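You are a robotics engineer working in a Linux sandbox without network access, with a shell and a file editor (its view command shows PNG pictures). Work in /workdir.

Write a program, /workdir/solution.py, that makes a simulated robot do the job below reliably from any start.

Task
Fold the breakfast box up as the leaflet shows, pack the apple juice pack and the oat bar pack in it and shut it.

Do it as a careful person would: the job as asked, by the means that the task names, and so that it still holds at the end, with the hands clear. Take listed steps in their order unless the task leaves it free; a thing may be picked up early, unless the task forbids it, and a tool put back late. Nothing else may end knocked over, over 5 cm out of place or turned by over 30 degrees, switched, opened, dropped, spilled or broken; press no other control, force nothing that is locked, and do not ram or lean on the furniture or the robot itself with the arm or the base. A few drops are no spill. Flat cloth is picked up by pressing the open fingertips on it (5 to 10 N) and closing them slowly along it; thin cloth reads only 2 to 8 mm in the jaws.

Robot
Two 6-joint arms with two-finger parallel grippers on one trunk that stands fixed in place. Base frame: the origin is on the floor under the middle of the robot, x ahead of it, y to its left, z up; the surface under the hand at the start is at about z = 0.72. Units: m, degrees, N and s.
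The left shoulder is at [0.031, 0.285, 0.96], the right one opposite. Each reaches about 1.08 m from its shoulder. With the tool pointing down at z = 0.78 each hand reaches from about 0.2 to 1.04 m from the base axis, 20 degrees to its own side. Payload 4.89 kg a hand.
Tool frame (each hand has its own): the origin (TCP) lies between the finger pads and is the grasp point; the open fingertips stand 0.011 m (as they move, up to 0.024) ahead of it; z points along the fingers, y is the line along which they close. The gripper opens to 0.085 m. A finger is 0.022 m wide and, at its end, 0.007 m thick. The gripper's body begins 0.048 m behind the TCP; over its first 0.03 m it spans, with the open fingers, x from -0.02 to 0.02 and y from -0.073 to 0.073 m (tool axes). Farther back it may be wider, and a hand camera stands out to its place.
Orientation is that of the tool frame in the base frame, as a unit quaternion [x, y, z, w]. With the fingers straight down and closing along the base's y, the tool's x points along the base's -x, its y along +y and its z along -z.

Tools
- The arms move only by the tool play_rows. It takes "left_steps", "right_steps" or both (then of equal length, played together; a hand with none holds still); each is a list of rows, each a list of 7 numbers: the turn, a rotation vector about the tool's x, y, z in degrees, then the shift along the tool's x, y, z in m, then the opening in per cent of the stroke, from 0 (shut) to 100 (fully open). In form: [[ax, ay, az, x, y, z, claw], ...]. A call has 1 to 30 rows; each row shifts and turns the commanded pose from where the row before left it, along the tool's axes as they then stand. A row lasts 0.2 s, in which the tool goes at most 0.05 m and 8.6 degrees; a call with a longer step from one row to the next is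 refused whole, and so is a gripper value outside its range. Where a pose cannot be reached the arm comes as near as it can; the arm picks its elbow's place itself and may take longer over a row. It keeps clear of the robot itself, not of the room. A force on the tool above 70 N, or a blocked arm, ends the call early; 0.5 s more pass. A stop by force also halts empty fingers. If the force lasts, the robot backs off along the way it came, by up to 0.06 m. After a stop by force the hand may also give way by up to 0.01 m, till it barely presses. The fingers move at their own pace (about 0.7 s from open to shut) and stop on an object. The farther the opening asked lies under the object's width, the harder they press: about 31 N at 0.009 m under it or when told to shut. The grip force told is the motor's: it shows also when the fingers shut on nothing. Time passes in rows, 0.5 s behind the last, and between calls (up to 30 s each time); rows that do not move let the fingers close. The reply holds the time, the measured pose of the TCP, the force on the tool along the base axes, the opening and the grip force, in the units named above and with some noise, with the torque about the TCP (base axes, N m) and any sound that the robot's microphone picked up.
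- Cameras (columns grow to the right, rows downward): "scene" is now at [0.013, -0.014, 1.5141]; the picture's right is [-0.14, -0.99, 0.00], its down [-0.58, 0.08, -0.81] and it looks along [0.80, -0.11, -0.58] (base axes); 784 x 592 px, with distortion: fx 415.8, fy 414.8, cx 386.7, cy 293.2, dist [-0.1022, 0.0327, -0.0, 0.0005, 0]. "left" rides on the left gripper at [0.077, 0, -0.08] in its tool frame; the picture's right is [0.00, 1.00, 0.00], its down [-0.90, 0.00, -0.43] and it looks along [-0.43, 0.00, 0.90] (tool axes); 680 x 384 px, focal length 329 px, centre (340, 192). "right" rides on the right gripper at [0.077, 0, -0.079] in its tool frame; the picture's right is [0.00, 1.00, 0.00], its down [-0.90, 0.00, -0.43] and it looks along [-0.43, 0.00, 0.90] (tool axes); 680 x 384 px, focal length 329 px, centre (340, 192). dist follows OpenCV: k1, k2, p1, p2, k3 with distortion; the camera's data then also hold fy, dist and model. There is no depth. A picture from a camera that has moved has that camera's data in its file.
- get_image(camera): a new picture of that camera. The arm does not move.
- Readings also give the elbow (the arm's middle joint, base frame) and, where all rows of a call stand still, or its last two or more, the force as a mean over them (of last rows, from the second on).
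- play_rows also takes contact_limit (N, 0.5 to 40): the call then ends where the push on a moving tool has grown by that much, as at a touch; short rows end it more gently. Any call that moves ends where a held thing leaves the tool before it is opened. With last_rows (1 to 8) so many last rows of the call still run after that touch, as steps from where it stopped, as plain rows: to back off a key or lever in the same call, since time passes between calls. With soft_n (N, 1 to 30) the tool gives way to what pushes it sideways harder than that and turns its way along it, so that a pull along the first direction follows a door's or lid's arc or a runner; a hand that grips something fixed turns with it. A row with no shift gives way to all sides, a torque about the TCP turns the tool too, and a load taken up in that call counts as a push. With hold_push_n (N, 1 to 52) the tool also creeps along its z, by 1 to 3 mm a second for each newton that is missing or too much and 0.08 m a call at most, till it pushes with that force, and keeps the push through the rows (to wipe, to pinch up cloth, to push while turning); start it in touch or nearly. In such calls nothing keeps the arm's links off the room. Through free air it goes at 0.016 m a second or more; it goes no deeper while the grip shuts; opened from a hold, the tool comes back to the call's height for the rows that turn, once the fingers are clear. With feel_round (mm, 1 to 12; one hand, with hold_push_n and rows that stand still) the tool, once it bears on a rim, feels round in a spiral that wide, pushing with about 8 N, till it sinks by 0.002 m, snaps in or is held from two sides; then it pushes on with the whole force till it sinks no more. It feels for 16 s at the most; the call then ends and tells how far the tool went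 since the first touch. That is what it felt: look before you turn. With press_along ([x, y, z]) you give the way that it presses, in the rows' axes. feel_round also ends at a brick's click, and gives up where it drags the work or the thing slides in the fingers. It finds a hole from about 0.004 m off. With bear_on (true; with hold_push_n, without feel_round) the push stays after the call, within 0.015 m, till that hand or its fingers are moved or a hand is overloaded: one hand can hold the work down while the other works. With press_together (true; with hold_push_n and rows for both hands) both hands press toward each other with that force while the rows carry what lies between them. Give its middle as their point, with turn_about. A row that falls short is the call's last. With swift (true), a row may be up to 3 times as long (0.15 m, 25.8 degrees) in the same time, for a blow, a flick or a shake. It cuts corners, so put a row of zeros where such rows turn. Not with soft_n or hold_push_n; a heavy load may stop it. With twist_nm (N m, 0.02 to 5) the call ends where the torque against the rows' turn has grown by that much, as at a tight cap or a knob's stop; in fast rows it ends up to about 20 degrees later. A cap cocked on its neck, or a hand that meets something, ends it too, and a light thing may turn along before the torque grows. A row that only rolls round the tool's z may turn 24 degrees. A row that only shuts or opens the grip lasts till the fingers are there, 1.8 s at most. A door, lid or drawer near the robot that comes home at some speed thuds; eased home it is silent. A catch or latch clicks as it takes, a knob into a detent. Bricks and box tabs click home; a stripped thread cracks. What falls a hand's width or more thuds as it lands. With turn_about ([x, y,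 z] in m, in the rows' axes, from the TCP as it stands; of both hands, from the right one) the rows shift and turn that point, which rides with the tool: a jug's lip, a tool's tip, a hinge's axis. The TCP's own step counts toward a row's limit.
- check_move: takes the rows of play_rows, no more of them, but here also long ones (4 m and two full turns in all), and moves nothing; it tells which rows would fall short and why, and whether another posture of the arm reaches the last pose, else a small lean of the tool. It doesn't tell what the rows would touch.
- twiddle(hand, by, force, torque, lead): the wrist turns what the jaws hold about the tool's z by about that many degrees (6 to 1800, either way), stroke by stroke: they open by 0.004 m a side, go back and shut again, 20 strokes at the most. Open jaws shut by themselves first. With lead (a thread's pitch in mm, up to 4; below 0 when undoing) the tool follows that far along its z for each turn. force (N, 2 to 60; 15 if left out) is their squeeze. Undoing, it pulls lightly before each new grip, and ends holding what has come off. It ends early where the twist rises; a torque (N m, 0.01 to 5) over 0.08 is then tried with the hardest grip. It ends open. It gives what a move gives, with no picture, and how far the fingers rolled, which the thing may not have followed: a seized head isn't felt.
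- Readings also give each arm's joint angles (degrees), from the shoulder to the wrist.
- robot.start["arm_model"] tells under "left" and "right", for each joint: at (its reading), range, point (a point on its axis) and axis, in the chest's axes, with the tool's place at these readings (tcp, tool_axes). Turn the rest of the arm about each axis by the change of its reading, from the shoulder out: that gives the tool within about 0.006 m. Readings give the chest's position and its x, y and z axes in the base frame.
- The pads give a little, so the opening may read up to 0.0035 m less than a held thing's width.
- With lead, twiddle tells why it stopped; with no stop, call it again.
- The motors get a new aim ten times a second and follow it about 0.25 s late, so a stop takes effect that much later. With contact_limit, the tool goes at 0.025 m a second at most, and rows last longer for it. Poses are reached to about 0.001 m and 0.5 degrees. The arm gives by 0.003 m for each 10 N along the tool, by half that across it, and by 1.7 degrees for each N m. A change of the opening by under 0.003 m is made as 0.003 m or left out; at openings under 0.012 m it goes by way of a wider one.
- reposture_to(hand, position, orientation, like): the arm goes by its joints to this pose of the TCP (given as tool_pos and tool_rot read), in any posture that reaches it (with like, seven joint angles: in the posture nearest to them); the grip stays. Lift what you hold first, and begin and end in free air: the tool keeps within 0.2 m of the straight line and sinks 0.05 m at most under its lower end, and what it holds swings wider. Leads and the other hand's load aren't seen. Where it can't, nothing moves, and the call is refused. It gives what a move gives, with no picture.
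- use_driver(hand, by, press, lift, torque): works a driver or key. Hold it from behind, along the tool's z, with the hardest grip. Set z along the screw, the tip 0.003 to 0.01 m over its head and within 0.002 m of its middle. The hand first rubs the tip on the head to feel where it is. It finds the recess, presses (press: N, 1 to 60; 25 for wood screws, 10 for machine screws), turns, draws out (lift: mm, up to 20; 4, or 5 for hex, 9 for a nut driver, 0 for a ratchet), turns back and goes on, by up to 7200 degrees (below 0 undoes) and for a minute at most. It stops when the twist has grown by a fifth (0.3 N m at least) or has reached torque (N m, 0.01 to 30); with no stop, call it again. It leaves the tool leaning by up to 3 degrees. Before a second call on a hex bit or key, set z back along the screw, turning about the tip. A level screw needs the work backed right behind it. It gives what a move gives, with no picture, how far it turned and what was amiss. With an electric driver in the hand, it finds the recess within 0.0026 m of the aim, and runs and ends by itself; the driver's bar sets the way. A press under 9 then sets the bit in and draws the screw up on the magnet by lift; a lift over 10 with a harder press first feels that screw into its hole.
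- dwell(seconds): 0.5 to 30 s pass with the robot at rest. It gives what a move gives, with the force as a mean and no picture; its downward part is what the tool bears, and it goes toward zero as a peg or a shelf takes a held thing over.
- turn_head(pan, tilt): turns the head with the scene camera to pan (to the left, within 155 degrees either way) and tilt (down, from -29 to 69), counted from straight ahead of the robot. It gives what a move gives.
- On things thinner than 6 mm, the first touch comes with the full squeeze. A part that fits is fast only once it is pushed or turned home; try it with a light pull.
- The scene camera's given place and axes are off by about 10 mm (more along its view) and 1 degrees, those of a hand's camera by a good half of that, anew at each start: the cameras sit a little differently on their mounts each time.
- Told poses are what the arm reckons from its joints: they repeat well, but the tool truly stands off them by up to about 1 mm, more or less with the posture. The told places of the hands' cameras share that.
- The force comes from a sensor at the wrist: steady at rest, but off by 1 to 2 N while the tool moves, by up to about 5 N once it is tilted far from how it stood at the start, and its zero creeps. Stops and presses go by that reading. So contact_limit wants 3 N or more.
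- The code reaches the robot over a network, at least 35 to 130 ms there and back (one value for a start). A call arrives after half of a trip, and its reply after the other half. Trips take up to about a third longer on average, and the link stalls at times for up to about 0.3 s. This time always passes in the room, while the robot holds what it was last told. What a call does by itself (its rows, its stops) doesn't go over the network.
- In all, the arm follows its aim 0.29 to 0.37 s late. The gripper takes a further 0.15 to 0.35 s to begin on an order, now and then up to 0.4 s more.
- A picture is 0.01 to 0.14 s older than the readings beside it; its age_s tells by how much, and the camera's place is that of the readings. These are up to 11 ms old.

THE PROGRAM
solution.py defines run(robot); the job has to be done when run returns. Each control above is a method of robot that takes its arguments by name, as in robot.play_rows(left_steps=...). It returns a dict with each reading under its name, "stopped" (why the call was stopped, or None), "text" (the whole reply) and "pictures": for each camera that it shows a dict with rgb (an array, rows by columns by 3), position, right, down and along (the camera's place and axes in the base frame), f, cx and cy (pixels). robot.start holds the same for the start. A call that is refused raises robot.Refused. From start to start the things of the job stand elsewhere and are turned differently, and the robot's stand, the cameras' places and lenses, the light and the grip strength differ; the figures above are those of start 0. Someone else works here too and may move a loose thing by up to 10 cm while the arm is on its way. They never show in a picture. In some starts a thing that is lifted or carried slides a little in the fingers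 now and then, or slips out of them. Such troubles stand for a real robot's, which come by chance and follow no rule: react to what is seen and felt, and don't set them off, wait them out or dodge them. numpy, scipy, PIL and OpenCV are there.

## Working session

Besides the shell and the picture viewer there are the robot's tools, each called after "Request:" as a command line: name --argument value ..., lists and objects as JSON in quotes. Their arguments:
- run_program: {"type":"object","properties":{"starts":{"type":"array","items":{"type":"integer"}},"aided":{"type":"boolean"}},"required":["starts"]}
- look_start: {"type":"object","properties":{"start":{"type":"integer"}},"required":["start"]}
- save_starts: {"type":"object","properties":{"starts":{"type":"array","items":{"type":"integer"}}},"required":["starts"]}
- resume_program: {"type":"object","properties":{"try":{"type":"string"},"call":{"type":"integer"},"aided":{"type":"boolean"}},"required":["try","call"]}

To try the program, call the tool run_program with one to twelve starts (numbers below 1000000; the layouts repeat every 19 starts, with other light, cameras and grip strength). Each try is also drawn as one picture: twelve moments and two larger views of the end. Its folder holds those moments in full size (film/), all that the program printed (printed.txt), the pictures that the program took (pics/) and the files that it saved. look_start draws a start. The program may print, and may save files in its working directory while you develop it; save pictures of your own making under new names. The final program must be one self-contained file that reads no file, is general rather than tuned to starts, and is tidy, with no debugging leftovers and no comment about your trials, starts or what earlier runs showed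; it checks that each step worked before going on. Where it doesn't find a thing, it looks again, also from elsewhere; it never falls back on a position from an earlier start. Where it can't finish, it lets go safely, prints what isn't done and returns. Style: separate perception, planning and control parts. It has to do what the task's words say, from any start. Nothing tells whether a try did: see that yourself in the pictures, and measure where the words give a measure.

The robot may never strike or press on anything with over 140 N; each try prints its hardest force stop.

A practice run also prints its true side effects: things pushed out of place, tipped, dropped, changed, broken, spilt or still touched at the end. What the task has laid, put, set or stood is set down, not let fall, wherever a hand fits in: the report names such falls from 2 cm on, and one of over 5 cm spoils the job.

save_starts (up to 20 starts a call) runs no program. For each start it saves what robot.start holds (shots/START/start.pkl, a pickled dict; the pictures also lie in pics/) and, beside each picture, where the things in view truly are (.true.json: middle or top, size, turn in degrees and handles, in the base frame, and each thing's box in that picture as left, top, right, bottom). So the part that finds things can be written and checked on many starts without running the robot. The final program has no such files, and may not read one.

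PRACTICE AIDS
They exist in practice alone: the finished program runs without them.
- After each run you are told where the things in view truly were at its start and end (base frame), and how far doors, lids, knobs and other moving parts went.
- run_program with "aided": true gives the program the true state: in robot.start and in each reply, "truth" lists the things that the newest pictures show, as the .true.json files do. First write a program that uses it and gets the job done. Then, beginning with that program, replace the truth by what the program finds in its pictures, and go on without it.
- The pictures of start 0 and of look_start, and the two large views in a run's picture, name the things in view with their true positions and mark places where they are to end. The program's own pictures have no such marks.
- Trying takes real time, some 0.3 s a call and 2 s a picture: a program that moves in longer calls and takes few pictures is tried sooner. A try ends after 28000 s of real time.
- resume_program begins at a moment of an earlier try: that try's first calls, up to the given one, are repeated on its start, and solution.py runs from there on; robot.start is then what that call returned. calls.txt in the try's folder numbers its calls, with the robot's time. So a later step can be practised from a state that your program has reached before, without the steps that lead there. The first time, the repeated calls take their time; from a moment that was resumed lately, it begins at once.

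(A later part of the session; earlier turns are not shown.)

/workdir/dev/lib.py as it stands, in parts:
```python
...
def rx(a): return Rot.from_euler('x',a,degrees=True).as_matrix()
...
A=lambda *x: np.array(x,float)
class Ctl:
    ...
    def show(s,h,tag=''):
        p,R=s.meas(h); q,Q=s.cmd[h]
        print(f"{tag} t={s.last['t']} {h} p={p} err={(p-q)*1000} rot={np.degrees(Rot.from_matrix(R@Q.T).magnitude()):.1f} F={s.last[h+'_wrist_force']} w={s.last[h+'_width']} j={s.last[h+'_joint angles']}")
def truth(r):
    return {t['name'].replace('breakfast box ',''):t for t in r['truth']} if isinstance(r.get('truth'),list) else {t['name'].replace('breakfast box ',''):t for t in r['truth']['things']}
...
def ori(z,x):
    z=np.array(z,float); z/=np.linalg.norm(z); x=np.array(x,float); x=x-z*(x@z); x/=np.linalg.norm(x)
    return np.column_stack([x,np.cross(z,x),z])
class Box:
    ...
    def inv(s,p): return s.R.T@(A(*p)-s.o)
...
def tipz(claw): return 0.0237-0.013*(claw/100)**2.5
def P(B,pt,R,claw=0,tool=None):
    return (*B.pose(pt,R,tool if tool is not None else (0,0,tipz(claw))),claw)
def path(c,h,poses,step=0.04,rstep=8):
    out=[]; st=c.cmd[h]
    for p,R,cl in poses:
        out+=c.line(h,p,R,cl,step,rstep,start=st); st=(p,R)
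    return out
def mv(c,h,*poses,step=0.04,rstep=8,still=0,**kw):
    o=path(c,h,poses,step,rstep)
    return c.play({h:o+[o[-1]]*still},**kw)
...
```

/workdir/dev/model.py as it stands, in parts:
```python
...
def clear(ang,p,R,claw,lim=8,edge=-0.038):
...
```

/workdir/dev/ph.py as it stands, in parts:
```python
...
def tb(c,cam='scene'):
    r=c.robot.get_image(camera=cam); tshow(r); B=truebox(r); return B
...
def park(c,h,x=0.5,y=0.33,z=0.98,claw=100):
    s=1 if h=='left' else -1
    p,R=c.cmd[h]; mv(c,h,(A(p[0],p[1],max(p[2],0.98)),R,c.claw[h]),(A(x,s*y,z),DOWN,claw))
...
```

View /workdir/tmp/leaf.png

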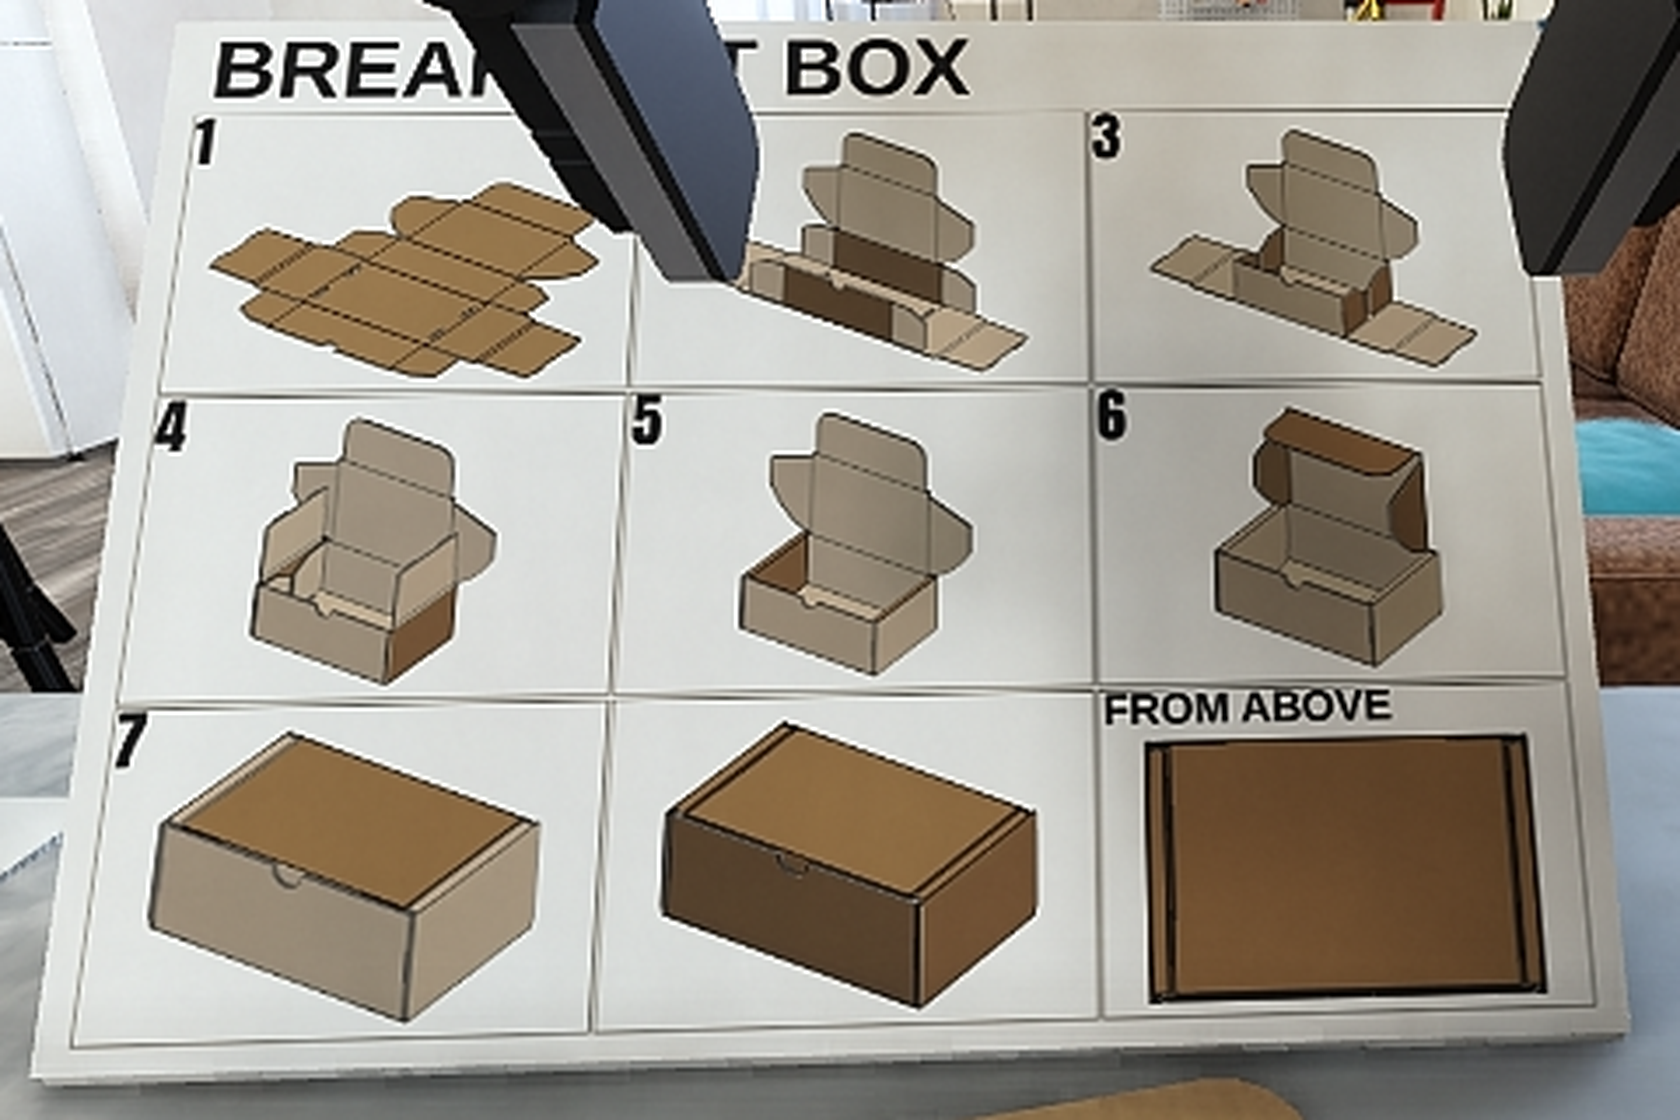

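Request:
resume_program --try "044_start17" --call 176 --aided true

```text
start 17: the program ran to its end; ended at 346 s after 19 calls; force stops 1, the hardest at 70 N; side effects: none; picture: runs/045_start17/film.png
truly, at the start (base frame, m): breakfast box middle [0.597, 0.054, 0.721], turned -90.0 degrees; apple juice pack middle [0.688, 0.334, 0.736], turned 81.0 degrees; breakfast box inside top [0.601, 0.054, 0.723], turned -90.0 degrees; oat bar pack middle [0.837, -0.156, 0.729], turned 22.0 degrees; green hopper middle [0.64, 0.515, 0.767], turned -83.0 degrees; breakfast box right inner wall middle [0.596, -0.149, 0.721], turned to 0.0 degrees (shut 90.0, open 0.0); breakfast box right wall top middle [0.596, -0.112, 0.721], turned to 0.0 degrees (shut 90.0, open 0.0); hopper lid middle [0.535, 0.5, 0.733], turned -80.0 degrees; breakfast box left inner wall middle [0.598, 0.257, 0.721], turned to 0.0 degrees (shut 90.0, open 0.0); breakfast box right outer wall middle [0.596, -0.074, 0.721], turned to -0.0 degrees (shut 90.0, open 0.0); chute middle [0.63, 0.62, 0.762], turned -85.0 degrees; breakfast box left wall top middle [0.598, 0.22, 0.721], turned to 0.0 degrees (shut 90.0, open 0.0); breakfast box right back ear middle [0.688, -0.063, 0.721], turned to 0.0 degrees (shut 90.0, open 0.0); breakfast box right front ear middle [0.504, -0.062, 0.721], turned to -0.0 degrees (shut 90.0, open 0.0); paddle wheel middle [0.531, 0.603, 0.738], turned 8.0 degrees; breakfast box left outer wall middle [0.598, 0.182, 0.721], turned to -0.0 degrees (shut 90.0, open 0.0)
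truly, at the end (base frame, m): breakfast box middle [0.583, 0.003, 0.721], turned -88.0 degrees; apple juice pack middle [0.688, 0.334, 0.736], turned 81.0 degrees; breakfast box inside top [0.587, 0.003, 0.723], turned -88.0 degrees; oat bar pack middle [0.598, 0.004, 0.731], turned 91.0 degrees; breakfast box lid middle [0.674, 0.006, 0.838], turned to -33.1 degrees (shut 90.0, open 0.0); breakfast box front wall middle [0.524, 0.001, 0.756], turned to 89.2 degrees (shut 90.0, open 0.0); breakfast box left wall top middle [0.58, 0.093, 0.791], turned to 90.3 degrees (shut 90.0, open 0.0); breakfast box right wall top middle [0.587, -0.087, 0.79], turned to 93.0 degrees (shut 90.0, open 0.0); breakfast box back wall middle [0.642, 0.005, 0.756], turned to 89.7 degrees (shut 90.0, open 0.0); breakfast box left inner wall middle [0.58, 0.089, 0.756], turned to 89.1 degrees (shut 90.0, open 0.0); breakfast box right inner wall middle [0.586, -0.084, 0.756], turned to 86.4 degrees (shut 90.0, open 0.0); breakfast box left front ear middle [0.547, 0.092, 0.755], turned to 89.5 degrees (shut 90.0, open 0.0); breakfast box right outer wall middle [0.587, -0.091, 0.756], turned to 89.6 degrees (shut 90.0, open 0.0); breakfast box left outer wall middle [0.58, 0.096, 0.756], turned to 89.6 degrees (shut 90.0, open 0.0); breakfast box left back ear middle [0.613, 0.094, 0.755], turned to 89.5 degrees (shut 90.0, open 0.0); breakfast box left lid wing middle [0.67, 0.114, 0.839], turned to 0.5 degrees (shut 90.0, open 0.0)
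truly, parts that move: breakfast box right inner wall turns from 90 (shut) to 0 (open) degrees: 0 at the start, 0 to 86.4 on the way, 86.4 at the end; breakfast box right wall top turns from 90 (shut) to 0 (open) degrees: 0 at the start, 0 to 93.1 on the way, 93 at the end; breakfast box left inner wall turns from 90 (shut) to 0 (open) degrees: 0 at the start, 0 to 89.1 on the way, 89.1 at the end; breakfast box right outer wall turns from 90 (shut) to 0 (open) degrees: -0 at the start, -0 to 89.6 on the way, 89.6 at the end; breakfast box left wall top turns from 90 (shut) to 0 (open) degrees: 0 at the start, 0 to 90.4 on the way, 90.3 at the end; breakfast box right back ear turns from 90 (shut) to 0 (open) degrees: 0 at the start, 0 to 0 on the way, 0 at the end; breakfast box right front ear turns from 90 (shut) to 0 (open) degrees: -0 at the start, -0 to -0 on the way, -0 at the end; breakfast box left outer wall turns from 90 (shut) to 0 (open) degrees: -0 at the start, -0 to 89.6 on the way, 89.6 at the end
set [-0.2057  5.4044 31.3   ] [-0.8, -0.3, 3.7] [('break', [0.572, 0.002, 0.722], -89.0), ('oat b', [0.577, 0.002, 0.733], 91.0)]
open [-0.2232  4.4046 28.4   ] [-0.5, -0.3, 1.1] [('break', [0.575, 0.001, 0.722], -89.0), ('oat b', [0.578, 0.002, 0.732], 91.0)]
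up [ 0.6483  8.49   47.3   ] [-0.3, 0.5, 0.3] [('break', [0.575, 0.001, 0.721], -89.0), ('oat b', [0.578, 0.002, 0.732], 91.0)]
shut [ 0.9964 -0.2174 57.9   ] [0.5, -0.3, -0.4] [('break', [0.575, 0.001, 0.721], -89.0), ('oat b', [0.578, 0.002, 0.732], 91.0)]
[0, -0.026, 0.035] [  0.3461 -26.01    57.9   ] [0.7, 0.5, 0.9] [('break', [0.575, 0.001, 0.721], -89.0), ('oat b', [0.578, 0.002, 0.732], 91.0)]
[0, -0.026, 0.012] [  0.0671 -24.8049  38.    ] [1.2, 0.7, 4.5] [('break', [0.57, 0.001, 0.721], -88.0), ('oat b', [0.574, 0.002, 0.732], 92.0)]
[0, -0.01, 0.012] [  0.115  -10.6036  36.7   ] [-0.9, 0.3, 5.3] [('break', [0.578, 0.002, 0.721], -88.0), ('oat b', [0.587, 0.003, 0.731], 91.0)]
  STOP stopped in row 2 (right hand): the force on the tool passed its limit at 70 N (the readings are from after the stop); the commanded pose is 
[0, 0.005, 0.012] [ 0.648  -8.7126 36.7   ] [-1.2, -0.2, 1.1] [('break', [0.579, 0.002, 0.721], -88.0), ('oat b', [0.594, 0.004, 0.731], 91.0)]
[0, 0, 0.012] [-0.4929  0.4087 36.5   ] [0.4, 0.1, 2.0] [('break', [0.583, 0.003, 0.721], -88.0), ('oat b', [0.598, 0.004, 0.731], 91.0)]
[0, 0, 0.11] [ -0.3034  -0.1947 132.8   ] [0.4, 0.4, -0.3] [('break', [0.583, 0.003, 0.721], -88.0), ('oat b', [0.598, 0.004, 0.731], 91.0)]
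```

```bash
cd /workdir; cat dev/model.py; cat dev/t1.py; cat dev/mont.py; cat tmp/top.py; ls runs | tail -5
```

```text
import numpy as np, pickle, cv2
from scipy.spatial.transform import Rotation as Rot
from lib import *
S17=pickle.load(open('/workdir/shots/17/start.pkl','rb'))
AM=S17['arm_model']; CH=A(0,0,0.96)
def fk(h,q):
    m=AM[h]; R=np.eye(3); t=np.zeros(3); pts=[]; axs=[]
    for i in range(7):
        p=A(*m['point'][i]); a=A(*m['axis'][i])
        pts.append(R@p+t+CH); axs.append(R@a)
        if i==2: continue
        Q=Rot.from_rotvec(a/np.linalg.norm(a)*np.radians(q[i]-m['at'][i])).as_matrix()
        t=t+R@(p-Q@p); R=R@Q
    return R@A(*m['tcp'])+t+CH, R@np.array(m['tool_axes']).T, np.array(pts), np.array(axs)
def ik(h,p,R,q):
    q=np.array(q,float); rng=np.array(AM[h]['range'])
    for it in range(60):
        P,Q,pts,axs=fk(h,q)
        e=np.r_[p-P,0.3*Rot.from_matrix(R@Q.T).as_rotvec()]
        if np.linalg.norm(e)<1e-4: break
        J=np.vstack([np.cross(axs,P-pts).T,0.3*axs.T])
        d=J.T@np.linalg.solve(J@J.T+1e-4*np.eye(6),e)
        d*=min(1,0.2/np.abs(d).max())
        q=np.clip(q+np.degrees(d),rng[:,0],rng[:,1])
    return q,np.linalg.norm(e)
def mir(P): return [(-x,y) for x,y in P][::-1]
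EAR=[(90,62),(140,62),(144,65.5),(144,109.5),(119,123.3),(90,125.3)]
WING=[(82,130),(92,131.5),(102,135),(112,142),(122,152),(133,167),(142.5,181),(142.5,214),(82,235)]
rect=lambda a,b,c,d:[(a,c),(b,c),(b,d),(a,d)]
PAN={'floor':(None,None,None,rect(-93.2,93.2,-59,59)),
 'fw':('floor',(0,-59),(-1,0),rect(-90,90,-127.3,-59)),
 'bw':('floor',(0,59),(1,0),rect(-90,90,59,128)),
 'l':('bw',(0,128),(1,0),rect(-82,82,128,242.5)),
 'tf':('l',(0,242.5),(1,0),[(-78,242.5),(78,242.5),(78,290),(66,304),(-66,304),(-78,290)])}
for s,n in ((1,'r'),(-1,'l')):
    m=(lambda P:P) if s>0 else mir
    PAN[n+'fe']=('fw',(89.9*s,0),(0,-s),m([(x,-y) for x,y in EAR]))
    PAN[n+'be']=('bw',(89.9*s,0),(0,-s),m(EAR))
    PAN[n+'ow']=('floor',(93.2*s,0),(0,-s),m(rect(93.2,162.3,-60.2,60.2)))
    PAN[n+'wt']=(n+'ow',(162.3*s,0),(0,-s),m(rect(162.3,169.1,-57,57)))
    PAN[n+'iw']=(n+'wt',(169.1*s,0),(0,-s),m([(169.1,-56.5),(234,-53),(234,53),(169.1,56.5)]))
    PAN[n+'lw']=('l',(82*s,0),(0,-s),m(WING))
def frames(ang):
    F={}
    for k,(par,piv,ax,_) in PAN.items():
        if par is None: F[k]=(np.eye(3),A(0,0,0.0015)); continue
        R,t=F[par]; Q=Rot.from_rotvec(A(*ax,0)*np.radians(ang.get(k,0))).as_matrix(); p=A(*piv,0)/1000
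        F[k]=(R@Q,t+R@(p-Q@p))
    return F
def cbox(x,y,z,d=3):
    g=[np.linspace(a,b,max(2,int(abs(b-a)/d)+1)) for a,b in (x,y,z)]
    P=np.stack(np.meshgrid(*g,indexing='ij'),-1); m=np.ones(P.shape[:3],bool); m[1:-1,1:-1,1:-1]=False
    return P[m]
def tip(claw): w=claw/100; return 0.0237-0.013*w**2.5
def cyl(c,a,r,l0,l1,d=10):
    a=A(*a); u=np.cross(a,[0.3,0.5,0.8]); u/=np.linalg.norm(u); v=np.cross(a,u)
    th=np.linspace(0,2*np.pi,int(6.3*r/d)); L=np.linspace(l0,l1,int(abs(l1-l0)/d)+2)
    return (A(*c)+L[:,None,None]*a+r*(np.cos(th)[:,None]*u+np.sin(th)[:,None]*v)).reshape(-1,3)
def gripper(claw):
    w=85*claw/100/2; T=tip(claw)*1000; out=62+11*claw/100; P={}
    for s,n in ((1,'+'),(-1,'-')):
        P['pad'+n]=cbox((-11,11),(s*w,s*(w+6.5)),(T-37.5,T),2)
        P['fing'+n]=cbox((-9,9),(s*(w+6.5),s*(w+13)),(T-45,T-6.5))
        L=[]
        for t in np.linspace(0,1,12):
            z=(T-43)*(1-t)-65*t; y=(w+15)*(1-t)+out*t; yi=(w+1)*(1-t)+10*t
            xx=13.5 if z>-35 else 17.5 if z>-60 else 20
            L.append(cbox((-xx,xx),(s*yi,s*y),(z,z-0.1),5))
        P['link'+n]=np.vstack(L)
    P['palm']=np.vstack([cbox((-20,20),(-out,out),(-85,-65),6),cbox((-20,20),(-35,35),(-103,-50),6),cyl((0,0,0),(0,0,1),37.5,-200,-103)])
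    P['cam']=np.vstack([cbox((65,98),(-16,16),(-117,-85),6),cbox((37,65),(-12,12),(-125,-110),6),cbox((-55,-35),(-18,18),(-122,-85),6)])
    P['wrist']=cyl((0,0,0),(0,0,1),42,-300,-200)
    return {k:v/1000 for k,v in P.items()}
def pdist(P,poly):
    a=np.array(poly,float)/1000; b=np.roll(a,-1,0); d=b-a; q=P[:,None,:2]-a
    t=np.clip((q*d).sum(-1)/(d*d).sum(-1),0,1); D=np.linalg.norm(q-t[...,None]*d,axis=-1).min(1)
    cr=d[:,0]*q[...,1]-d[:,1]*q[...,0]; ins=(cr>=0).all(1)|(cr<=0).all(1)
    return np.hypot(np.where(ins,0,D),np.maximum(abs(P[:,2])-0.0015,0))
def clear(ang,p,R,claw,lim=8,edge=-0.038):
    F=frames(ang); out=[]
    for g,P in gripper(claw).items():
        W=P@R.T+p
        for k,(Q,t) in F.items():
            d=pdist((W-t)@Q,PAN[k][3]).min()*1000
            if d<lim: out.append((round(d),g,k))
        d=np.hypot(np.maximum(W[:,2],0),np.maximum(edge-W[:,1],0)).min()*1000
        if d<lim: out.append((round(d),g,'table'))
    return ' '.join(f'{g}/{k}:{d}' for d,g,k in sorted(out))
def draw(ang,hands,views=((0,0),(90,0),(0,90),(35,30)),sc=900,size=400,c=(0.03,0.04,0.09)):
    F=frames(ang); ims=[]
    for az,el in views:
        V=rx(el)@rz(-az); im=np.full((size,size,3),255,np.uint8); items=[]
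        pr=lambda P:((np.atleast_2d(P)-c)@V.T)
        px=lambda P:np.c_[size/2+P[:,0]*sc,size/2-P[:,2]*sc].astype(np.int32)
        cv2.polylines(im,[px(pr(np.array([(-.3,-.038,0),(.3,-.038,0),(.3,.35,0),(-.3,.35,0)])))],True,(150,150,150))
        for k,(Q,t) in F.items():
            P=pr(np.c_[np.array(PAN[k][3])/1000,np.zeros(len(PAN[k][3]))]@Q.T+t); o=im.copy()
            cv2.fillPoly(o,[px(P)],(120,180,220)); im=cv2.addWeighted(im,.7,o,.3,0); cv2.polylines(im,[px(P)],True,(0,60,120))
        for (p,R,claw),col in zip(hands,((200,0,0),(0,0,200))):
            for u,v in px(pr(np.vstack(list(gripper(claw).values()))@R.T+p)):
                if 0<=u<size and 0<=v<size: im[v,u]=col
        ims.append(im)
    return np.hstack(ims)
def at(pt,R,claw=0,tool=None):
    return A(*pt)-R@A(*(tool if tool is not None else (0,0,tip(claw)))),R,claw
def reach(h,poses,B,q=None):
    q=AM[h]['at'] if q is None else q; p0,R0,_,_=fk(h,q); res=[]
    for p,R,_ in poses:
        p=B.o+B.R@p; R=B.R@R; w=Rot.from_matrix(R0.T@R).as_rotvec(); n=int(np.linalg.norm(w)/0.2+np.linalg.norm(p-p0)/0.08)+1; worst=0
        for t in np.arange(1,n+1)/n:
            q,e=ik(h,p0+(p-p0)*t,R0@Rot.from_rotvec(w*t).as_matrix(),q); worst=max(worst,e)
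        p0,R0=p,R; res.append((q.copy(),worst))
    return res
if __name__=='__main__':
    print(AM['left']['point'],AM['left']['range'])
    s=pickle.load(open('/workdir/shots/13/start.pkl','rb'))
    for h in ('left','right'):
        p,R,pts,ax=fk(h,s[h+'_joint angles']); print(p,s[h+'_tool_pos'],R.round(2).tolist(),pts[3],s[h+'_elbow'])
    q,e=ik('right',A(0.885,-0.0036,0.8236),rz(-90)@ori([0,0,-1],[0,-1,0]),AM['right']['at']); print(q,e)
from scipy.spatial import cKDTree
def hh(a,b):
    X=np.vstack(list(gripper(a[2]).values()))@a[1].T+a[0]; Y=np.vstack(list(gripper(b[2]).values()))@b[1].T+b[0]
    return round(cKDTree(X).query(Y)[0].min()*1000)
def review(items,B=Box((0.487,0),-90),pic=True,**kw):
    ims=[]
    for ang,L,R in items:
        print(ang,'\n   L',clear(ang,*L,lim=6),'\n   R',clear(ang,*R,lim=6),'| hh',hh(L,R))
        if pic: ims.append(draw(ang,[L,R],**kw))
    for k,h in ((1,'left'),(2,'right')):
        for x in (0.487,0.60):
            r=reach(h,[i[k] for i in items],Box((x,0),-90))
            print(h,x,' '.join(('!' if e>1e-3 else '')+str(q[[0,1,3,4,5,6]].round().astype(int).tolist()).replace(' ','') for q,e in r))
    if pic: cv2.imwrite('/workdir/tmp/a.png',np.vstack(ims))
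from model import *
from ph import *
I=Box((0,0),0); I.o=A(0,0,0)
L=P(I,[-0.04,0.003,0.003],HS(1),25); g={'bw':82,'l':-33,'fw':86,'rfe':87,'rbe':83}
def dense(ps,n=3):
    o=[]
    for a,b in zip(ps,ps[1:]):
        for t in np.arange(n)/n: o.append((a[0]+(b[0]-a[0])*t,a[1]@Rot.from_rotvec(Rot.from_matrix(a[1].T@b[1]).as_rotvec()*t).as_matrix(),a[2]))
    return o+[ps[-1]]
for e in (1,-1):
    way,end=nudgeposes(I,1,e)
    for p in dense(way): print((p[0]*1000).round(),clear(g,*p,lim=15))
    print(clear({**g,'bw':91,'fw':91},*end,lim=15))
import sys,glob,os
from PIL import Image, ImageDraw
run=sys.argv[1]
run=sorted(glob.glob(f'/workdir/runs/{run}*'))[-1]
fs=sorted(f for f in glob.glob(run+'/pics/*.png') if not os.path.basename(f).startswith('000'))
sel=sys.argv[2] if len(sys.argv)>2 else ':'
fs=eval(f'fs[{sel}]') if ':' in sel else [fs[int(i)] for i in sel.split(',')]
cols=int(sys.argv[3]) if len(sys.argv)>3 else 2
crop=eval(sys.argv[4]) if len(sys.argv)>4 else (242,200,542,370)
ims=[]
for f in fs:
    im=Image.open(f).convert('RGB')
    if 'scene' in f: im=im.crop(crop).resize((680,384),Image.LANCZOS)
    else: im=im.rotate(180)
    ImageDraw.Draw(im).text((4,4),os.path.basename(f),fill=(255,255,0))
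    ims.append(im)
rows=(len(ims)+cols-1)//cols
W=Image.new('RGB',(680*cols,384*rows))
for i,im in enumerate(ims): W.paste(im,((i%cols)*680,(i//cols)*384))
W.save('/workdir/tmp/a.png'); print([os.path.basename(f) for f in fs])
import pickle, numpy as np, cv2
def proj(p, P):
    d=P-p['position']
    x=d@p['right']; y=d@p['down']; z=d@p['along']
    x=x/z;y=y/z
    if 'dist' in p and p['dist'] is not None:
        k1,k2,p1,p2,k3=p['dist']; r2=x*x+y*y
        s=1+k1*r2+k2*r2*r2+k3*r2**3
        x,y=x*s+2*p1*x*y+p2*(r2+2*x*x), y*s+p1*(r2+2*y*y)+2*p2*x*y
    return p['cx']+p['f']*x, p['cy']+p.get('fy',p['f'])*y
def top(p,x0=0.35,x1=1.2,y0=-0.6,y1=0.7,res=0.0025,z=0.723):
    xs=np.arange(x1,x0,-res); ys=np.arange(y1,y0,-res)
    X,Y=np.meshgrid(xs,ys,indexing='ij')
    u,v=proj(p,np.stack([X,Y,np.full_like(X,z)],-1))
    return cv2.remap(p['rgb'],u.astype('f4'),v.astype('f4'),cv2.INTER_CUBIC)
if __name__=='__main__':
    ims=[]
    for s in range(19):
        d=pickle.load(open(f'shots/{s}/start.pkl','rb'))
        t=top(d['pictures']['scene']).copy()
        cv2.putText(t,str(s),(5,25),0,0.9,(255,255,0),2)
        ims.append(t)
    ims.append(np.zeros_like(ims[0]))
    W=np.vstack([np.hstack(ims[i*4:i*4+4]) for i in range(5)])
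    cv2.imwrite('tmp/tops.png',W[...,::-1])
041_start17
042_start17
043_start17
044_start17
045_start17
```

```bash
cd /workdir; grep -h "cmd " runs/02[5-9]*/printed.txt | head -20; echo; grep -h "F=" runs/03[0-2]*/printed.txt | head; echo; cat runs/024*/printed.txt | head -40; python3 - <<'E'
import pickle
d=pickle.load(open('shots/17/start.pkl','rb'))
import json,glob
for t in json.load(open(glob.glob('shots/17/pics/*scene.true.json')[0]))[:0]: print(t)
j=json.load(open(glob.glob('shots/17/pics/*scene.true.json')[0]))
print(type(j), (j.keys() if isinstance(j,dict) else j[:2]))
E
```

```text
   cmd 162 est 148.3 true 144.8 [16.9, 2.2, 17.9]
   cmd 168 est 152.1 true 147.9 [17.4, 2.2, 23.9]
   cmd 174 est 158.7 true 154.9 [14.9, 2.9, 22.6]
   cmd 176 est 162.7 true 158.7 [13.3, 2.0, 24.2]
   cmd 160 est 149.9 true 146.8 [-10.3, 3.7, 12.0]
   cmd 166 est 153.2 true 149.9 [-13.2, 1.1, 16.8]
   cmd 169 est 158.8 true 155.7 [-7.9, 1.5, 14.1]

 t=107.1 r p=[ 0.4578 -0.0806  0.7574] e=[-0.4  0.4  0.2] r=0.2 F=[2.1, 0.8, 2.1] w=0.0
 t=122.6 r p=[ 0.5154 -0.0792  0.7573] e=[0.8 0.8 0.1] r=0.3 F=[0.8, 0.9, 2.4] w=0.0
 t=135.0 r p=[ 0.4546 -0.2706  0.7387] e=[0. 0. 0.] r=0.0 F=[1.1, 2.4, 4.3] w=0.0
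 t=140.4 r p=[ 0.5    -0.1847  0.8047] e=[-1.5 -0.3 -0.8] r=0.1 F=[2.0, 2.6, 2.9] w=0.0725
 t=141.9 r p=[ 0.4968 -0.1466  0.8201] e=[-1.3 -0.2 -0.3] r=0.1 F=[1.4, 2.4, 1.6] w=0.0725
 t=143.2 r p=[ 0.4942 -0.1247  0.8221] e=[-2.1  0.3 -0.9] r=0.1 F=[2.4, 2.7, 2.1] w=0.0725
 t=145.2 r p=[ 0.4915 -0.085   0.8078] e=[-1.3  0.2 -0.9] r=0.3 F=[1.6, 2.2, 2.4] w=0.0725
 t=146.7 r p=[ 0.4906 -0.0759  0.7981] e=[-1.3 -0.5 -0.6] r=0.2 F=[1.4, 2.4, 2.4] w=0.0693
 t=148.5 r p=[ 0.4903 -0.0719  0.7868] e=[-1.3 -0.3 -0.2] r=0.3 F=[1.5, 0.8, 0.8] w=0.0573
 t=150.2 r p=[ 0.4901 -0.0729  0.7772] e=[-1.6 -0.5 -0.6] r=0.3 F=[0.1, -0.2, 0.8] w=0.0413

   box [0.715, 0.031, 0.721] -89.0 0 
goal [0.63   0.0155 0.72  ]
   box [0.635, 0.015, 0.722] -89.0 0 
at 18.5 130.9 [-1.0, -0.5, 1.3]
held 26.1 130.9 [-0.9, -0.8, 1.5]
rest 29.3 76.9 [1.9, -1.4, 0.3]
   box [0.638, 0.014, 0.721] -88.0 0 fw=77
   box [0.664, -0.155, 0.721] -67.0 0 
goal [ 0.61   -0.0775  0.72  ]
   box [0.609, -0.076, 0.722] -91.0 0 
at 19.4 130.7 [-2.8, 1.2, 2.3]
held 27.0 130.8 [-1.8, 1.5, 3.0]
rest 30.1 76.8 [0.0, -0.2, 0.9]
   box [0.612, -0.077, 0.721] -89.0 0 fw=77
   box [0.626, 0.136, 0.721] -88.0 0 
goal [0.55  0.068 0.72 ]
   box [0.551, 0.066, 0.722] -89.0 0 
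at 18.4 131.0 [-2.8, 2.1, 0.0]
held 26.0 131.0 [-2.7, 1.6, -0.1]
rest 28.8 76.9 [-2.4, 0.5, -1.6]
   box [0.554, 0.065, 0.721] -88.0 0 fw=77
   box [0.687, -0.039, 0.721] -89.0 0 
goal [ 0.575  -0.0195  0.72  ]
   box [0.577, -0.02, 0.722] -89.0 0 
at 19.1 131.2 [-1.6, 0.8, 2.4]
held 26.8 131.3 [-1.4, 0.8, 2.3]
rest 29.9 77.2 [0.5, 0.4, 0.1]
   box [0.58, -0.021, 0.721] -88.0 0 fw=77Traceback (most recent call last):
  File "<stdin>", line 4, in <module>
KeyError: slice(None, 0, None)
```

```bash
cd /workdir; ls runs/044_start17/pics runs/044_start17/film; tail -30 runs/044_start17/calls.txt | cut -c1-150
```

```text
runs/044_start17/film:
00_300s.png
01_316s.png
02_316s.png
03_316s.png
04_316s.png
05_334s.png
06_346s.png
07_346s.png
08_366s.png
09_366s.png
10_372s.png
11_372s.png

runs/044_start17/pics:
217_scene.json
217_scene.png
218_scene.json
218_scene.png
219_right.json
219_right.png
230_right.json
230_right.png
232_scene.json
232_scene.png
233_scene.json
233_scene.png
234_left.json
234_left.png
244_left.json
244_left.png
246_scene.json
246_scene.png
167 312.8 s get_image
168 315.5 s play_rows
169 315.6 s get_image
170 315.8 s get_image
171 315.9 s get_image
172 319.9 s play_rows
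173 321.2 s play_rows
174 323.7 s play_rows
175 330.4 s play_rows
176 332.1 s play_rows
177 334.0 s play_rows
178 335.4 s play_rows
179 336.9 s play_rows
180 341.8 s play_rows
181 341.9 s get_image
182 345.9 s play_rows
183 346.0 s get_image
184 346.1 s get_image
185 346.3 s get_image
186 351.0 s play_rows
187 352.3 s play_rows
188 354.6 s play_rows
189 360.3 s play_rows
190 362.6 s play_rows
191 365.6 s play_rows
192 366.9 s play_rows
193 368.2 s play_rows
194 368.3 s get_image
195 371.9 s play_rows
196 372.0 s get_image
```

```bash
cd /workdir/dev; cat > t3.py <<'E'
from model import *
from ph import *
I=Box((0,0),0); I.o=A(0,0,0)
g={'bw':90,'l':-33,'fw':89,'rfe':90,'rbe':90,'lfe':90,'lbe':90,'row':90,'rwt':90,'riw':88,'low':90,'lwt':90,'liw':88}
for name,W,Ht,depth,s,Ys,ts in (('bar',0.038,0.018,0.011,1,(0.028,0.033),(15,20,25,30)),('juice',0.047,0.032,0.012,-1,(-0.014,-0.018),(0,-4,-8,-12))):
  for Y in Ys:
    for t in ts:
        goal=ori([0,0,-1],[s,0,0]); G=rx(t)@goal
        # pack centre
        zc=0.003+Ht/2*np.cos(np.radians(t))+W/2*abs(np.sin(np.radians(t)))
        tool=(0,0,tipz((W-0.003)/0.085*100)+Ht/2-depth)
        print(name,Y,t,[clear(g,*P(I,[0,Y,zc],G,w/0.085*100,tool),lim=8,edge=-1) for w in (W,W+0.006)])
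E
python3 t3.py
```

```text
bar 0.028 15 ['fing-/bw:0 pad-/bw:4 link-/bw:5 link-/l:5 pad+/floor:5', 'fing-/bw:0 pad-/bw:2 link-/bw:3 link-/l:3 pad+/floor:5 fing-/l:8']
bar 0.028 20 ['fing-/bw:1 link+/fw:3 pad+/floor:5 pad-/bw:5 palm/fw:6 pad+/table:8', 'fing-/bw:0 link+/fw:2 pad-/bw:2 pad+/floor:4 palm/fw:6 pad+/table:7']
bar 0.028 25 ['link+/fw:0 palm/fw:2 fing-/bw:3 pad+/floor:4 pad-/bw:6 fing+/floor:7 pad+/table:7', 'fing-/bw:0 link+/fw:0 palm/fw:2 pad+/floor:3 pad-/bw:3 fing+/floor:6 pad+/table:6']
bar 0.028 30 ['link+/fw:0 palm/fw:0 pad+/floor:3 fing-/bw:4 fing+/floor:5 pad+/table:6 pad-/bw:7', 'link+/fw:0 palm/fw:1 fing-/bw:2 pad+/floor:2 pad-/bw:4 fing+/floor:5 pad+/table:5 fing+/table:8']
bar 0.033 15 ['fing-/bw:0 link-/bw:0 pad-/bw:0 link-/l:1 pad+/floor:5 fing-/l:7', 'fing-/bw:0 link-/bw:0 link-/l:0 pad-/bw:0 fing-/l:4 pad+/floor:5']
bar 0.033 20 ['fing-/bw:0 pad-/bw:0 link+/fw:5 pad+/floor:5 palm/fw:5 link-/bw:6 link-/l:6 pad+/table:8', 'fing-/bw:0 pad-/bw:0 link+/fw:4 link-/bw:4 link-/l:4 pad+/floor:4 palm/fw:5 fing-/l:7 pad+/table:7']
bar 0.033 25 ['fing-/bw:0 link+/fw:0 pad-/bw:1 palm/fw:1 pad+/floor:4 fing+/floor:7 pad+/table:7', 'fing-/bw:0 link+/fw:0 pad-/bw:0 palm/fw:1 pad+/floor:3 fing+/floor:6 pad+/table:6']
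bar 0.033 30 ['fing-/bw:0 link+/fw:0 palm/fw:1 pad-/bw:2 pad+/floor:3 fing+/floor:5 pad+/table:6', 'fing-/bw:0 link+/fw:0 pad-/bw:0 palm/fw:1 pad+/floor:2 fing+/floor:5 pad+/table:5 fing+/table:8']
juice -0.014 0 ['link-/fw:4 fing-/fw:7', 'link-/fw:2 fing-/fw:5']
juice -0.014 -4 ['', 'fing-/fw:6 link-/fw:7']
juice -0.014 -8 ['', 'fing-/fw:7']
juice -0.014 -12 ['link+/l:3 palm/l:3', 'link+/l:2 palm/l:2']
juice -0.018 0 ['link-/fw:1 fing-/fw:3', 'link-/fw:0 fing-/fw:1 pad-/fw:7']
juice -0.018 -4 ['fing-/fw:4 link-/fw:6', 'fing-/fw:2 link-/fw:3 pad-/fw:7']
juice -0.018 -8 ['fing-/fw:6', 'fing-/fw:3']
juice -0.018 -12 ['link+/l:6 palm/l:6 fing-/fw:7', 'fing-/fw:4 link+/l:6 palm/l:6']
```

```bash
cd /workdir; ls runs/045_start17/pics; python3 dev/mont.py 045 0,1,5,6 2; cat runs/044_start17/printed.txt
```

```text
227_right.json
227_right.png
229_right.json
229_right.png
231_right.json
231_right.png
233_right.json
233_right.png
235_right.json
235_right.png
237_right.json
237_right.png
239_right.json
239_right.png
241_right.json
241_right.png
243_right.json
243_right.png
245_right.json
245_right.png
['227_right.png', '229_right.png', '237_right.png', '239_right.png']
   box [0.572, 0.002, 0.721] -89.0 0 liw=89 low=90 lwt=90 rbe=90 riw=86 row=90 rwt=93
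 t=323.7 r p=[ 0.8372 -0.1563  0.7479] e=[ 0.2 -0.3  1.6] r=0.3 F=[0.4, 0.1, 1.3] w=0.0367
3.2
 t=330.4 r p=[0.5774 0.0024 0.7599] e=[1.4 0.3 0.6] r=0.3 F=[-0.1, 0.2, -0.4] w=0.0367
 t=332.1 r p=[0.5775 0.0022 0.7516] e=[1.5 0.1 2.3] r=0.6 F=[-0.8, -0.3, 3.7] w=0.0367
 t=334.0 r p=[0.5774 0.0022 0.7503] e=[1.4 0.1 1. ] r=0.3 F=[-0.3, 0.0, 1.5] w=0.0435
   box [0.586, 0.002, 0.721] -89.0 0 bw=90 fw=89 lbe=90 lfe=90 liw=89 low=90 lwt=90 l=-34 riw=86 row=90 rwt=93
   box [0.586, 0.002, 0.721] -89.0 0 lbe=90 lfe=90 liw=89 low=90 lwt=90 riw=86 row=90 rwt=93
 t=354.6 l p=[0.6878 0.3344 0.7623] e=[-0.2  0.4  0.1] r=0.4 F=[0.2, 0.6, 0.6] w=0.0465
5.5
 t=360.3 l p=[0.5734 0.002  0.777 ] e=[0.9 0.2 0.2] r=0.2 F=[-2.5, 1.1, 5.5] w=0.0473
 t=362.6 l p=[0.5735 0.0021 0.7686] e=[1.  0.3 1.8] r=0.3 F=[-0.8, -0.6, 6.5] w=0.048
 t=365.6 l p=[0.5731 0.0022 0.7691] e=[0.6 0.4 2.3] r=0.3 F=[-1.2, 0.6, 2.7] w=0.0527
   box [0.59, 0.002, 0.721] -90.0 0 bw=90 fw=89 lfe=90 liw=89 low=90 lwt=90 l=-34 riw=86 rwt=93
   box [0.59, 0.002, 0.721] -90.0 0 lfe=90 liw=89 low=90 lwt=90 rfe=90 riw=86 row=90 rwt=93
```

View /workdir/tmp/a.png

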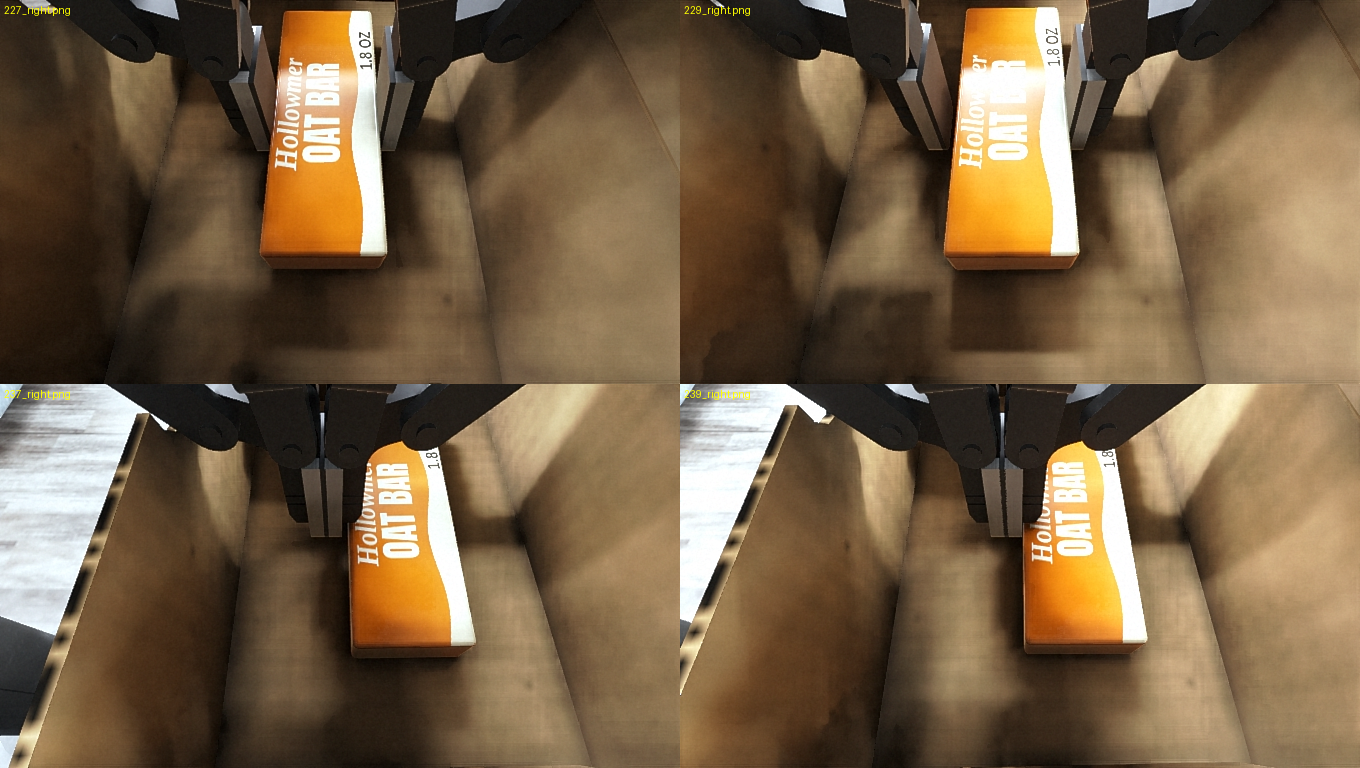

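```bash
cd /workdir; cat >> dev/ph.py <<'E'

def packin(c,B,h,name,Y,depth,tilt=0,squeeze=0.003):
    T=truth(c.robot.get_image(camera='scene')); T.update(truth(c.robot.get_image(camera=h))); t=T[name]; L,W,Ht=t['size']
    s=1 if h=='right' else -1
    goal=ori([0,0,-1],[s,0,0])          # camera outwards
    ref=180+s*45
    yaw=ref+(t['yaw']-ref+90)%180-90
    K=Box(t['centre'],yaw); R=ori([0,0,-1],[1,0,0]); op=min(100,(W+0.03)/0.085*100); cl=(W-squeeze)/0.085*100
    tool=(0,0,tipz(cl)+Ht/2-depth)
    mv(c,h,P(K,[0,0,0.25],R,op,tool),P(K,[0,0,Ht/2+0.03],R,op,tool)); mv(c,h,P(K,[0,0,Ht/2],R,op,tool),step=0.01)
    mv(c,h,P(K,[0,0,Ht/2],R,cl,tool),still=4); c.show(h); print(c.last[h+'_gripper_force'])
    G=rx(tilt)@goal; z=0.0035+Ht/2+W/2*abs(np.sin(np.radians(tilt)))
    mv(c,h,P(K,[0,0,0.08],R,cl,tool),P(B,[s*0.28,max(B.inv(K.o)[1],0),0.08],B.R.T@K.R@R,cl,tool),P(B,[s*0.26,-0.02,0.11],G,cl,tool),P(B,[0,-0.015,0.11],G,cl,tool),P(B,[0,Y,0.09],G,cl,tool),P(B,[0,Y,z+0.01],G,cl,tool),step=0.03); c.show(h)
    mv(c,h,P(B,[0,Y,z],G,cl,tool),step=0.003,still=1); c.show(h)
    op=(W+0.005)/0.085*100
    mv(c,h,P(B,[0,Y,z],G,op,tool),still=3); c.show(h)
    mv(c,h,P(B,[0,Y,z+depth+0.006],G,op,tool),P(B,[0,-0.015,0.07],G,op,tool),step=0.01)
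def pk(c,B,cam):
    T=truth(c.robot.get_image(camera=cam)); b=T['breakfast box']; N=Box(b['centre'],b['yaw'])
    print(b['centre'],b['yaw'],[(k[:5],(N.inv(T[k]['centre'])*1000).round(),T[k]['yaw']) for k in ('oat bar pack','apple juice pack') if k in T]); return N
E
cat > solution.py <<'E'
import sys,os,time,pickle
sys.path.insert(0,'/workdir/dev')
from ph import *
def run(robot):
    c=Ctl(robot); B=tb(c); h='right'
    packin(c,B,h,'oat bar pack',0.002,0.011); B=pk(c,B,h)
    R=rx(8)@D
    mv(c,h,P(B,[0,-0.033,0.09],R,0),P(B,[0,-0.033,0.009],R,0),step=0.03); c.show(h); pk(c,B,h)
    mv(c,h,P(B,[0,0.006,0.009],R,0),step=0.005); c.show(h); B=pk(c,B,h)
    mv(c,h,P(B,[0,-0.005,0.012],R,0),P(B,[0,-0.02,0.11],R,0)); park(c,h)
    B=pk(c,B,'scene'); h='left'
    packin(c,B,h,'apple juice pack',-0.013,0.012,-5); B=pk(c,B,h)
    mv(c,h,P(B,[0,-0.03,0.12],B.R.T@c.cmd[h][1],60)); B=pk(c,B,h); park(c,h); pk(c,B,'scene')
E
```

```text
(no output)
```

Request:
resume_program --try "043_start17" --call 168 --aided true

```text
start 17: the program ran to its end; ended at 373 s after 32 calls; force stops 0; side effects: none; picture: runs/046_start17/film.png
truly, at the start (base frame, m): breakfast box middle [0.597, 0.054, 0.721], turned -90.0 degrees; apple juice pack middle [0.688, 0.334, 0.736], turned 81.0 degrees; breakfast box inside top [0.601, 0.054, 0.723], turned -90.0 degrees; oat bar pack middle [0.837, -0.156, 0.729], turned 22.0 degrees; green hopper middle [0.64, 0.515, 0.767], turned -83.0 degrees; breakfast box right inner wall middle [0.596, -0.149, 0.721], turned to 0.0 degrees (shut 90.0, open 0.0); breakfast box right wall top middle [0.596, -0.112, 0.721], turned to 0.0 degrees (shut 90.0, open 0.0); hopper lid middle [0.535, 0.5, 0.733], turned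 -80.0 degrees; breakfast box left inner wall middle [0.598, 0.257, 0.721], turned to 0.0 degrees (shut 90.0, open 0.0); breakfast box right outer wall middle [0.596, -0.074, 0.721], turned to -0.0 degrees (shut 90.0, open 0.0); chute middle [0.63, 0.62, 0.762], turned -85.0 degrees; breakfast box left wall top middle [0.598, 0.22, 0.721], turned to 0.0 degrees (shut 90.0, open 0.0); breakfast box right back ear middle [0.688, -0.063, 0.721], turned to 0.0 degrees (shut 90.0, open 0.0); breakfast box right front ear middle [0.504, -0.062, 0.721], turned to -0.0 degrees (shut 90.0, open 0.0); paddle wheel middle [0.531, 0.603, 0.738], turned 8.0 degrees; breakfast box left outer wall middle [0.598, 0.182, 0.721], turned to -0.0 degrees (shut 90.0, open 0.0)
truly, at the end (base frame, m): breakfast box middle [0.582, 0.002, 0.721], turned -89.0 degrees; apple juice pack middle [0.569, 0.002, 0.739], turned 91.0 degrees; breakfast box inside top [0.586, 0.002, 0.723], turned -89.0 degrees; oat bar pack middle [0.611, 0.002, 0.732], turned 91.0 degrees; hopper lid middle [0.535, 0.5, 0.733], turned -80.0 degrees; breakfast box left lid wing middle [0.671, 0.111, 0.839], turned to 0.5 degrees (shut 90.0, open 0.0); breakfast box left wall top middle [0.58, 0.092, 0.791], turned to 90.4 degrees (shut 90.0, open 0.0); green hopper middle [0.64, 0.515, 0.767], turned -83.0 degrees; breakfast box right wall top middle [0.584, -0.089, 0.79], turned to 93.1 degrees (shut 90.0, open 0.0); breakfast box right lid wing middle [0.675, -0.105, 0.838], turned to 0.0 degrees (shut 90.0, open 0.0); breakfast box right front ear middle [0.551, -0.089, 0.754], turned to 89.5 degrees (shut 90.0, open 0.0); breakfast box left outer wall middle [0.58, 0.095, 0.756], turned to 89.6 degrees (shut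 90.0, open 0.0); breakfast box right outer wall middle [0.584, -0.092, 0.756], turned to 89.6 degrees (shut 90.0, open 0.0); breakfast box left inner wall middle [0.58, 0.088, 0.756], turned to 89.0 degrees (shut 90.0, open 0.0); breakfast box right inner wall middle [0.584, -0.085, 0.756], turned to 86.3 degrees (shut 90.0, open 0.0); breakfast box right back ear middle [0.616, -0.088, 0.755], turned to 89.5 degrees (shut 90.0, open 0.0)
truly, parts that move: breakfast box right inner wall turns from 90 (shut) to 0 (open) degrees: 0 at the start, 0 to 86.3 on the way, 86.3 at the end; breakfast box right wall top turns from 90 (shut) to 0 (open) degrees: 0 at the start, 0 to 93.1 on the way, 93.1 at the end; breakfast box left inner wall turns from 90 (shut) to 0 (open) degrees: 0 at the start, 0 to 89 on the way, 89 at the end; breakfast box right outer wall turns from 90 (shut) to 0 (open) degrees: -0 at the start, -0 to 89.6 on the way, 89.6 at the end; breakfast box left wall top turns from 90 (shut) to 0 (open) degrees: 0 at the start, 0 to 90.4 on the way, 90.4 at the end; breakfast box right back ear turns from 90 (shut) to 0 (open) degrees: 0 at the start, 0 to 89.5 on the way, 89.5 at the end; breakfast box right front ear turns from 90 (shut) to 0 (open) degrees: -0 at the start, -0 to 89.5 on the way, 89.5 at the end; breakfast box left outer wall turns from 90 (shut) to 0 (open) degrees: -0 at the start, -0 to 89.6 on the way, 89.6 at the end
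   box [0.572, 0.002, 0.721] -89.0 0 liw=89 low=90 lwt=90 riw=86 row=90 rwt=93
 t=323.8 r p=[ 0.8375 -0.1566  0.7509] e=[ 0.5 -0.6  1.6] r=0.3 F=[-0.1, 0.2, 1.0] w=0.0367
3.3
 t=330.5 r p=[0.5757 0.0021 0.7638] e=[1.7 0.1 1. ] r=0.4 F=[0.0, 0.1, -0.4] w=0.0367
 t=332.2 r p=[0.576  0.002  0.7538] e=[ 2. -0.  1.] r=0.3 F=[0.4, 0.0, 0.8] w=0.0367
 t=334.1 r p=[0.576  0.002  0.7538] e=[ 2. -0.  1.] r=0.3 F=[-0.1, -0.2, 1.3] w=0.0435
[0.574, 0.001, 0.721] -89.0 [('oat b', array([-1.,  3., 12.]), 91.0), ('apple', array([-331.,  120.,   16.]), 81.0)]
 t=340.1 r p=[0.5392 0.0001 0.753 ] e=[ 1.5 -0.3  0.5] r=0.2 F=[-0.3, 0.0, 1.1] w=0.0
[0.574, 0.001, 0.721] -89.0 [('oat b', array([-1.,  3., 12.]), 91.0), ('apple', array([-331.,  120.,   16.]), 81.0)]
 t=342.8 r p=[0.5775 0.001  0.7532] e=[ 0.8 -0.   0.7] r=0.2 F=[-0.6, 0.3, 0.6] w=0.0
[0.582, 0.002, 0.721] -89.0 [('oat b', array([ 1., 29., 12.]), 91.0), ('apple', array([-330.,  112.,   16.]), 81.0)]
[0.582, 0.002, 0.721] -89.0 [('oat b', array([ 1., 29., 12.]), 91.0), ('apple', array([-330.,  112.,   16.]), 81.0)]
 t=357.3 l p=[0.6877 0.3355 0.762 ] e=[-0.3  1.5  0.8] r=0.2 F=[-0.5, 0.2, 0.8] w=0.0465
5.7
 t=362.4 l p=[0.5709 0.0031 0.7763] e=[-0.3  1.3 -0.3] r=0.3 F=[-0.4, 0.2, -0.1] w=0.0465
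 t=364.1 l p=[0.5707 0.003  0.7669] e=[-0.5  1.2  0.3] r=0.3 F=[-0.7, 0.7, -0.2] w=0.0465
 t=365.9 l p=[0.5707 0.0031 0.7669] e=[-0.5  1.3  0.3] r=0.3 F=[-0.5, 0.5, 1.2] w=0.052
[0.582, 0.002, 0.721] -89.0 [('oat b', array([ 1., 29., 12.]), 91.0), ('apple', array([ -0., -13.,  19.]), 91.0)]
[0.582, 0.002, 0.721] -89.0 [('oat b', array([ 1., 29., 12.]), 91.0), ('apple', array([ -0., -13.,  19.]), 91.0)]
[0.582, 0.002, 0.721] -89.0 [('oat b', array([ 1., 29., 12.]), 91.0), ('apple', array([ -0., -13.,  19.]), 91.0)]
```

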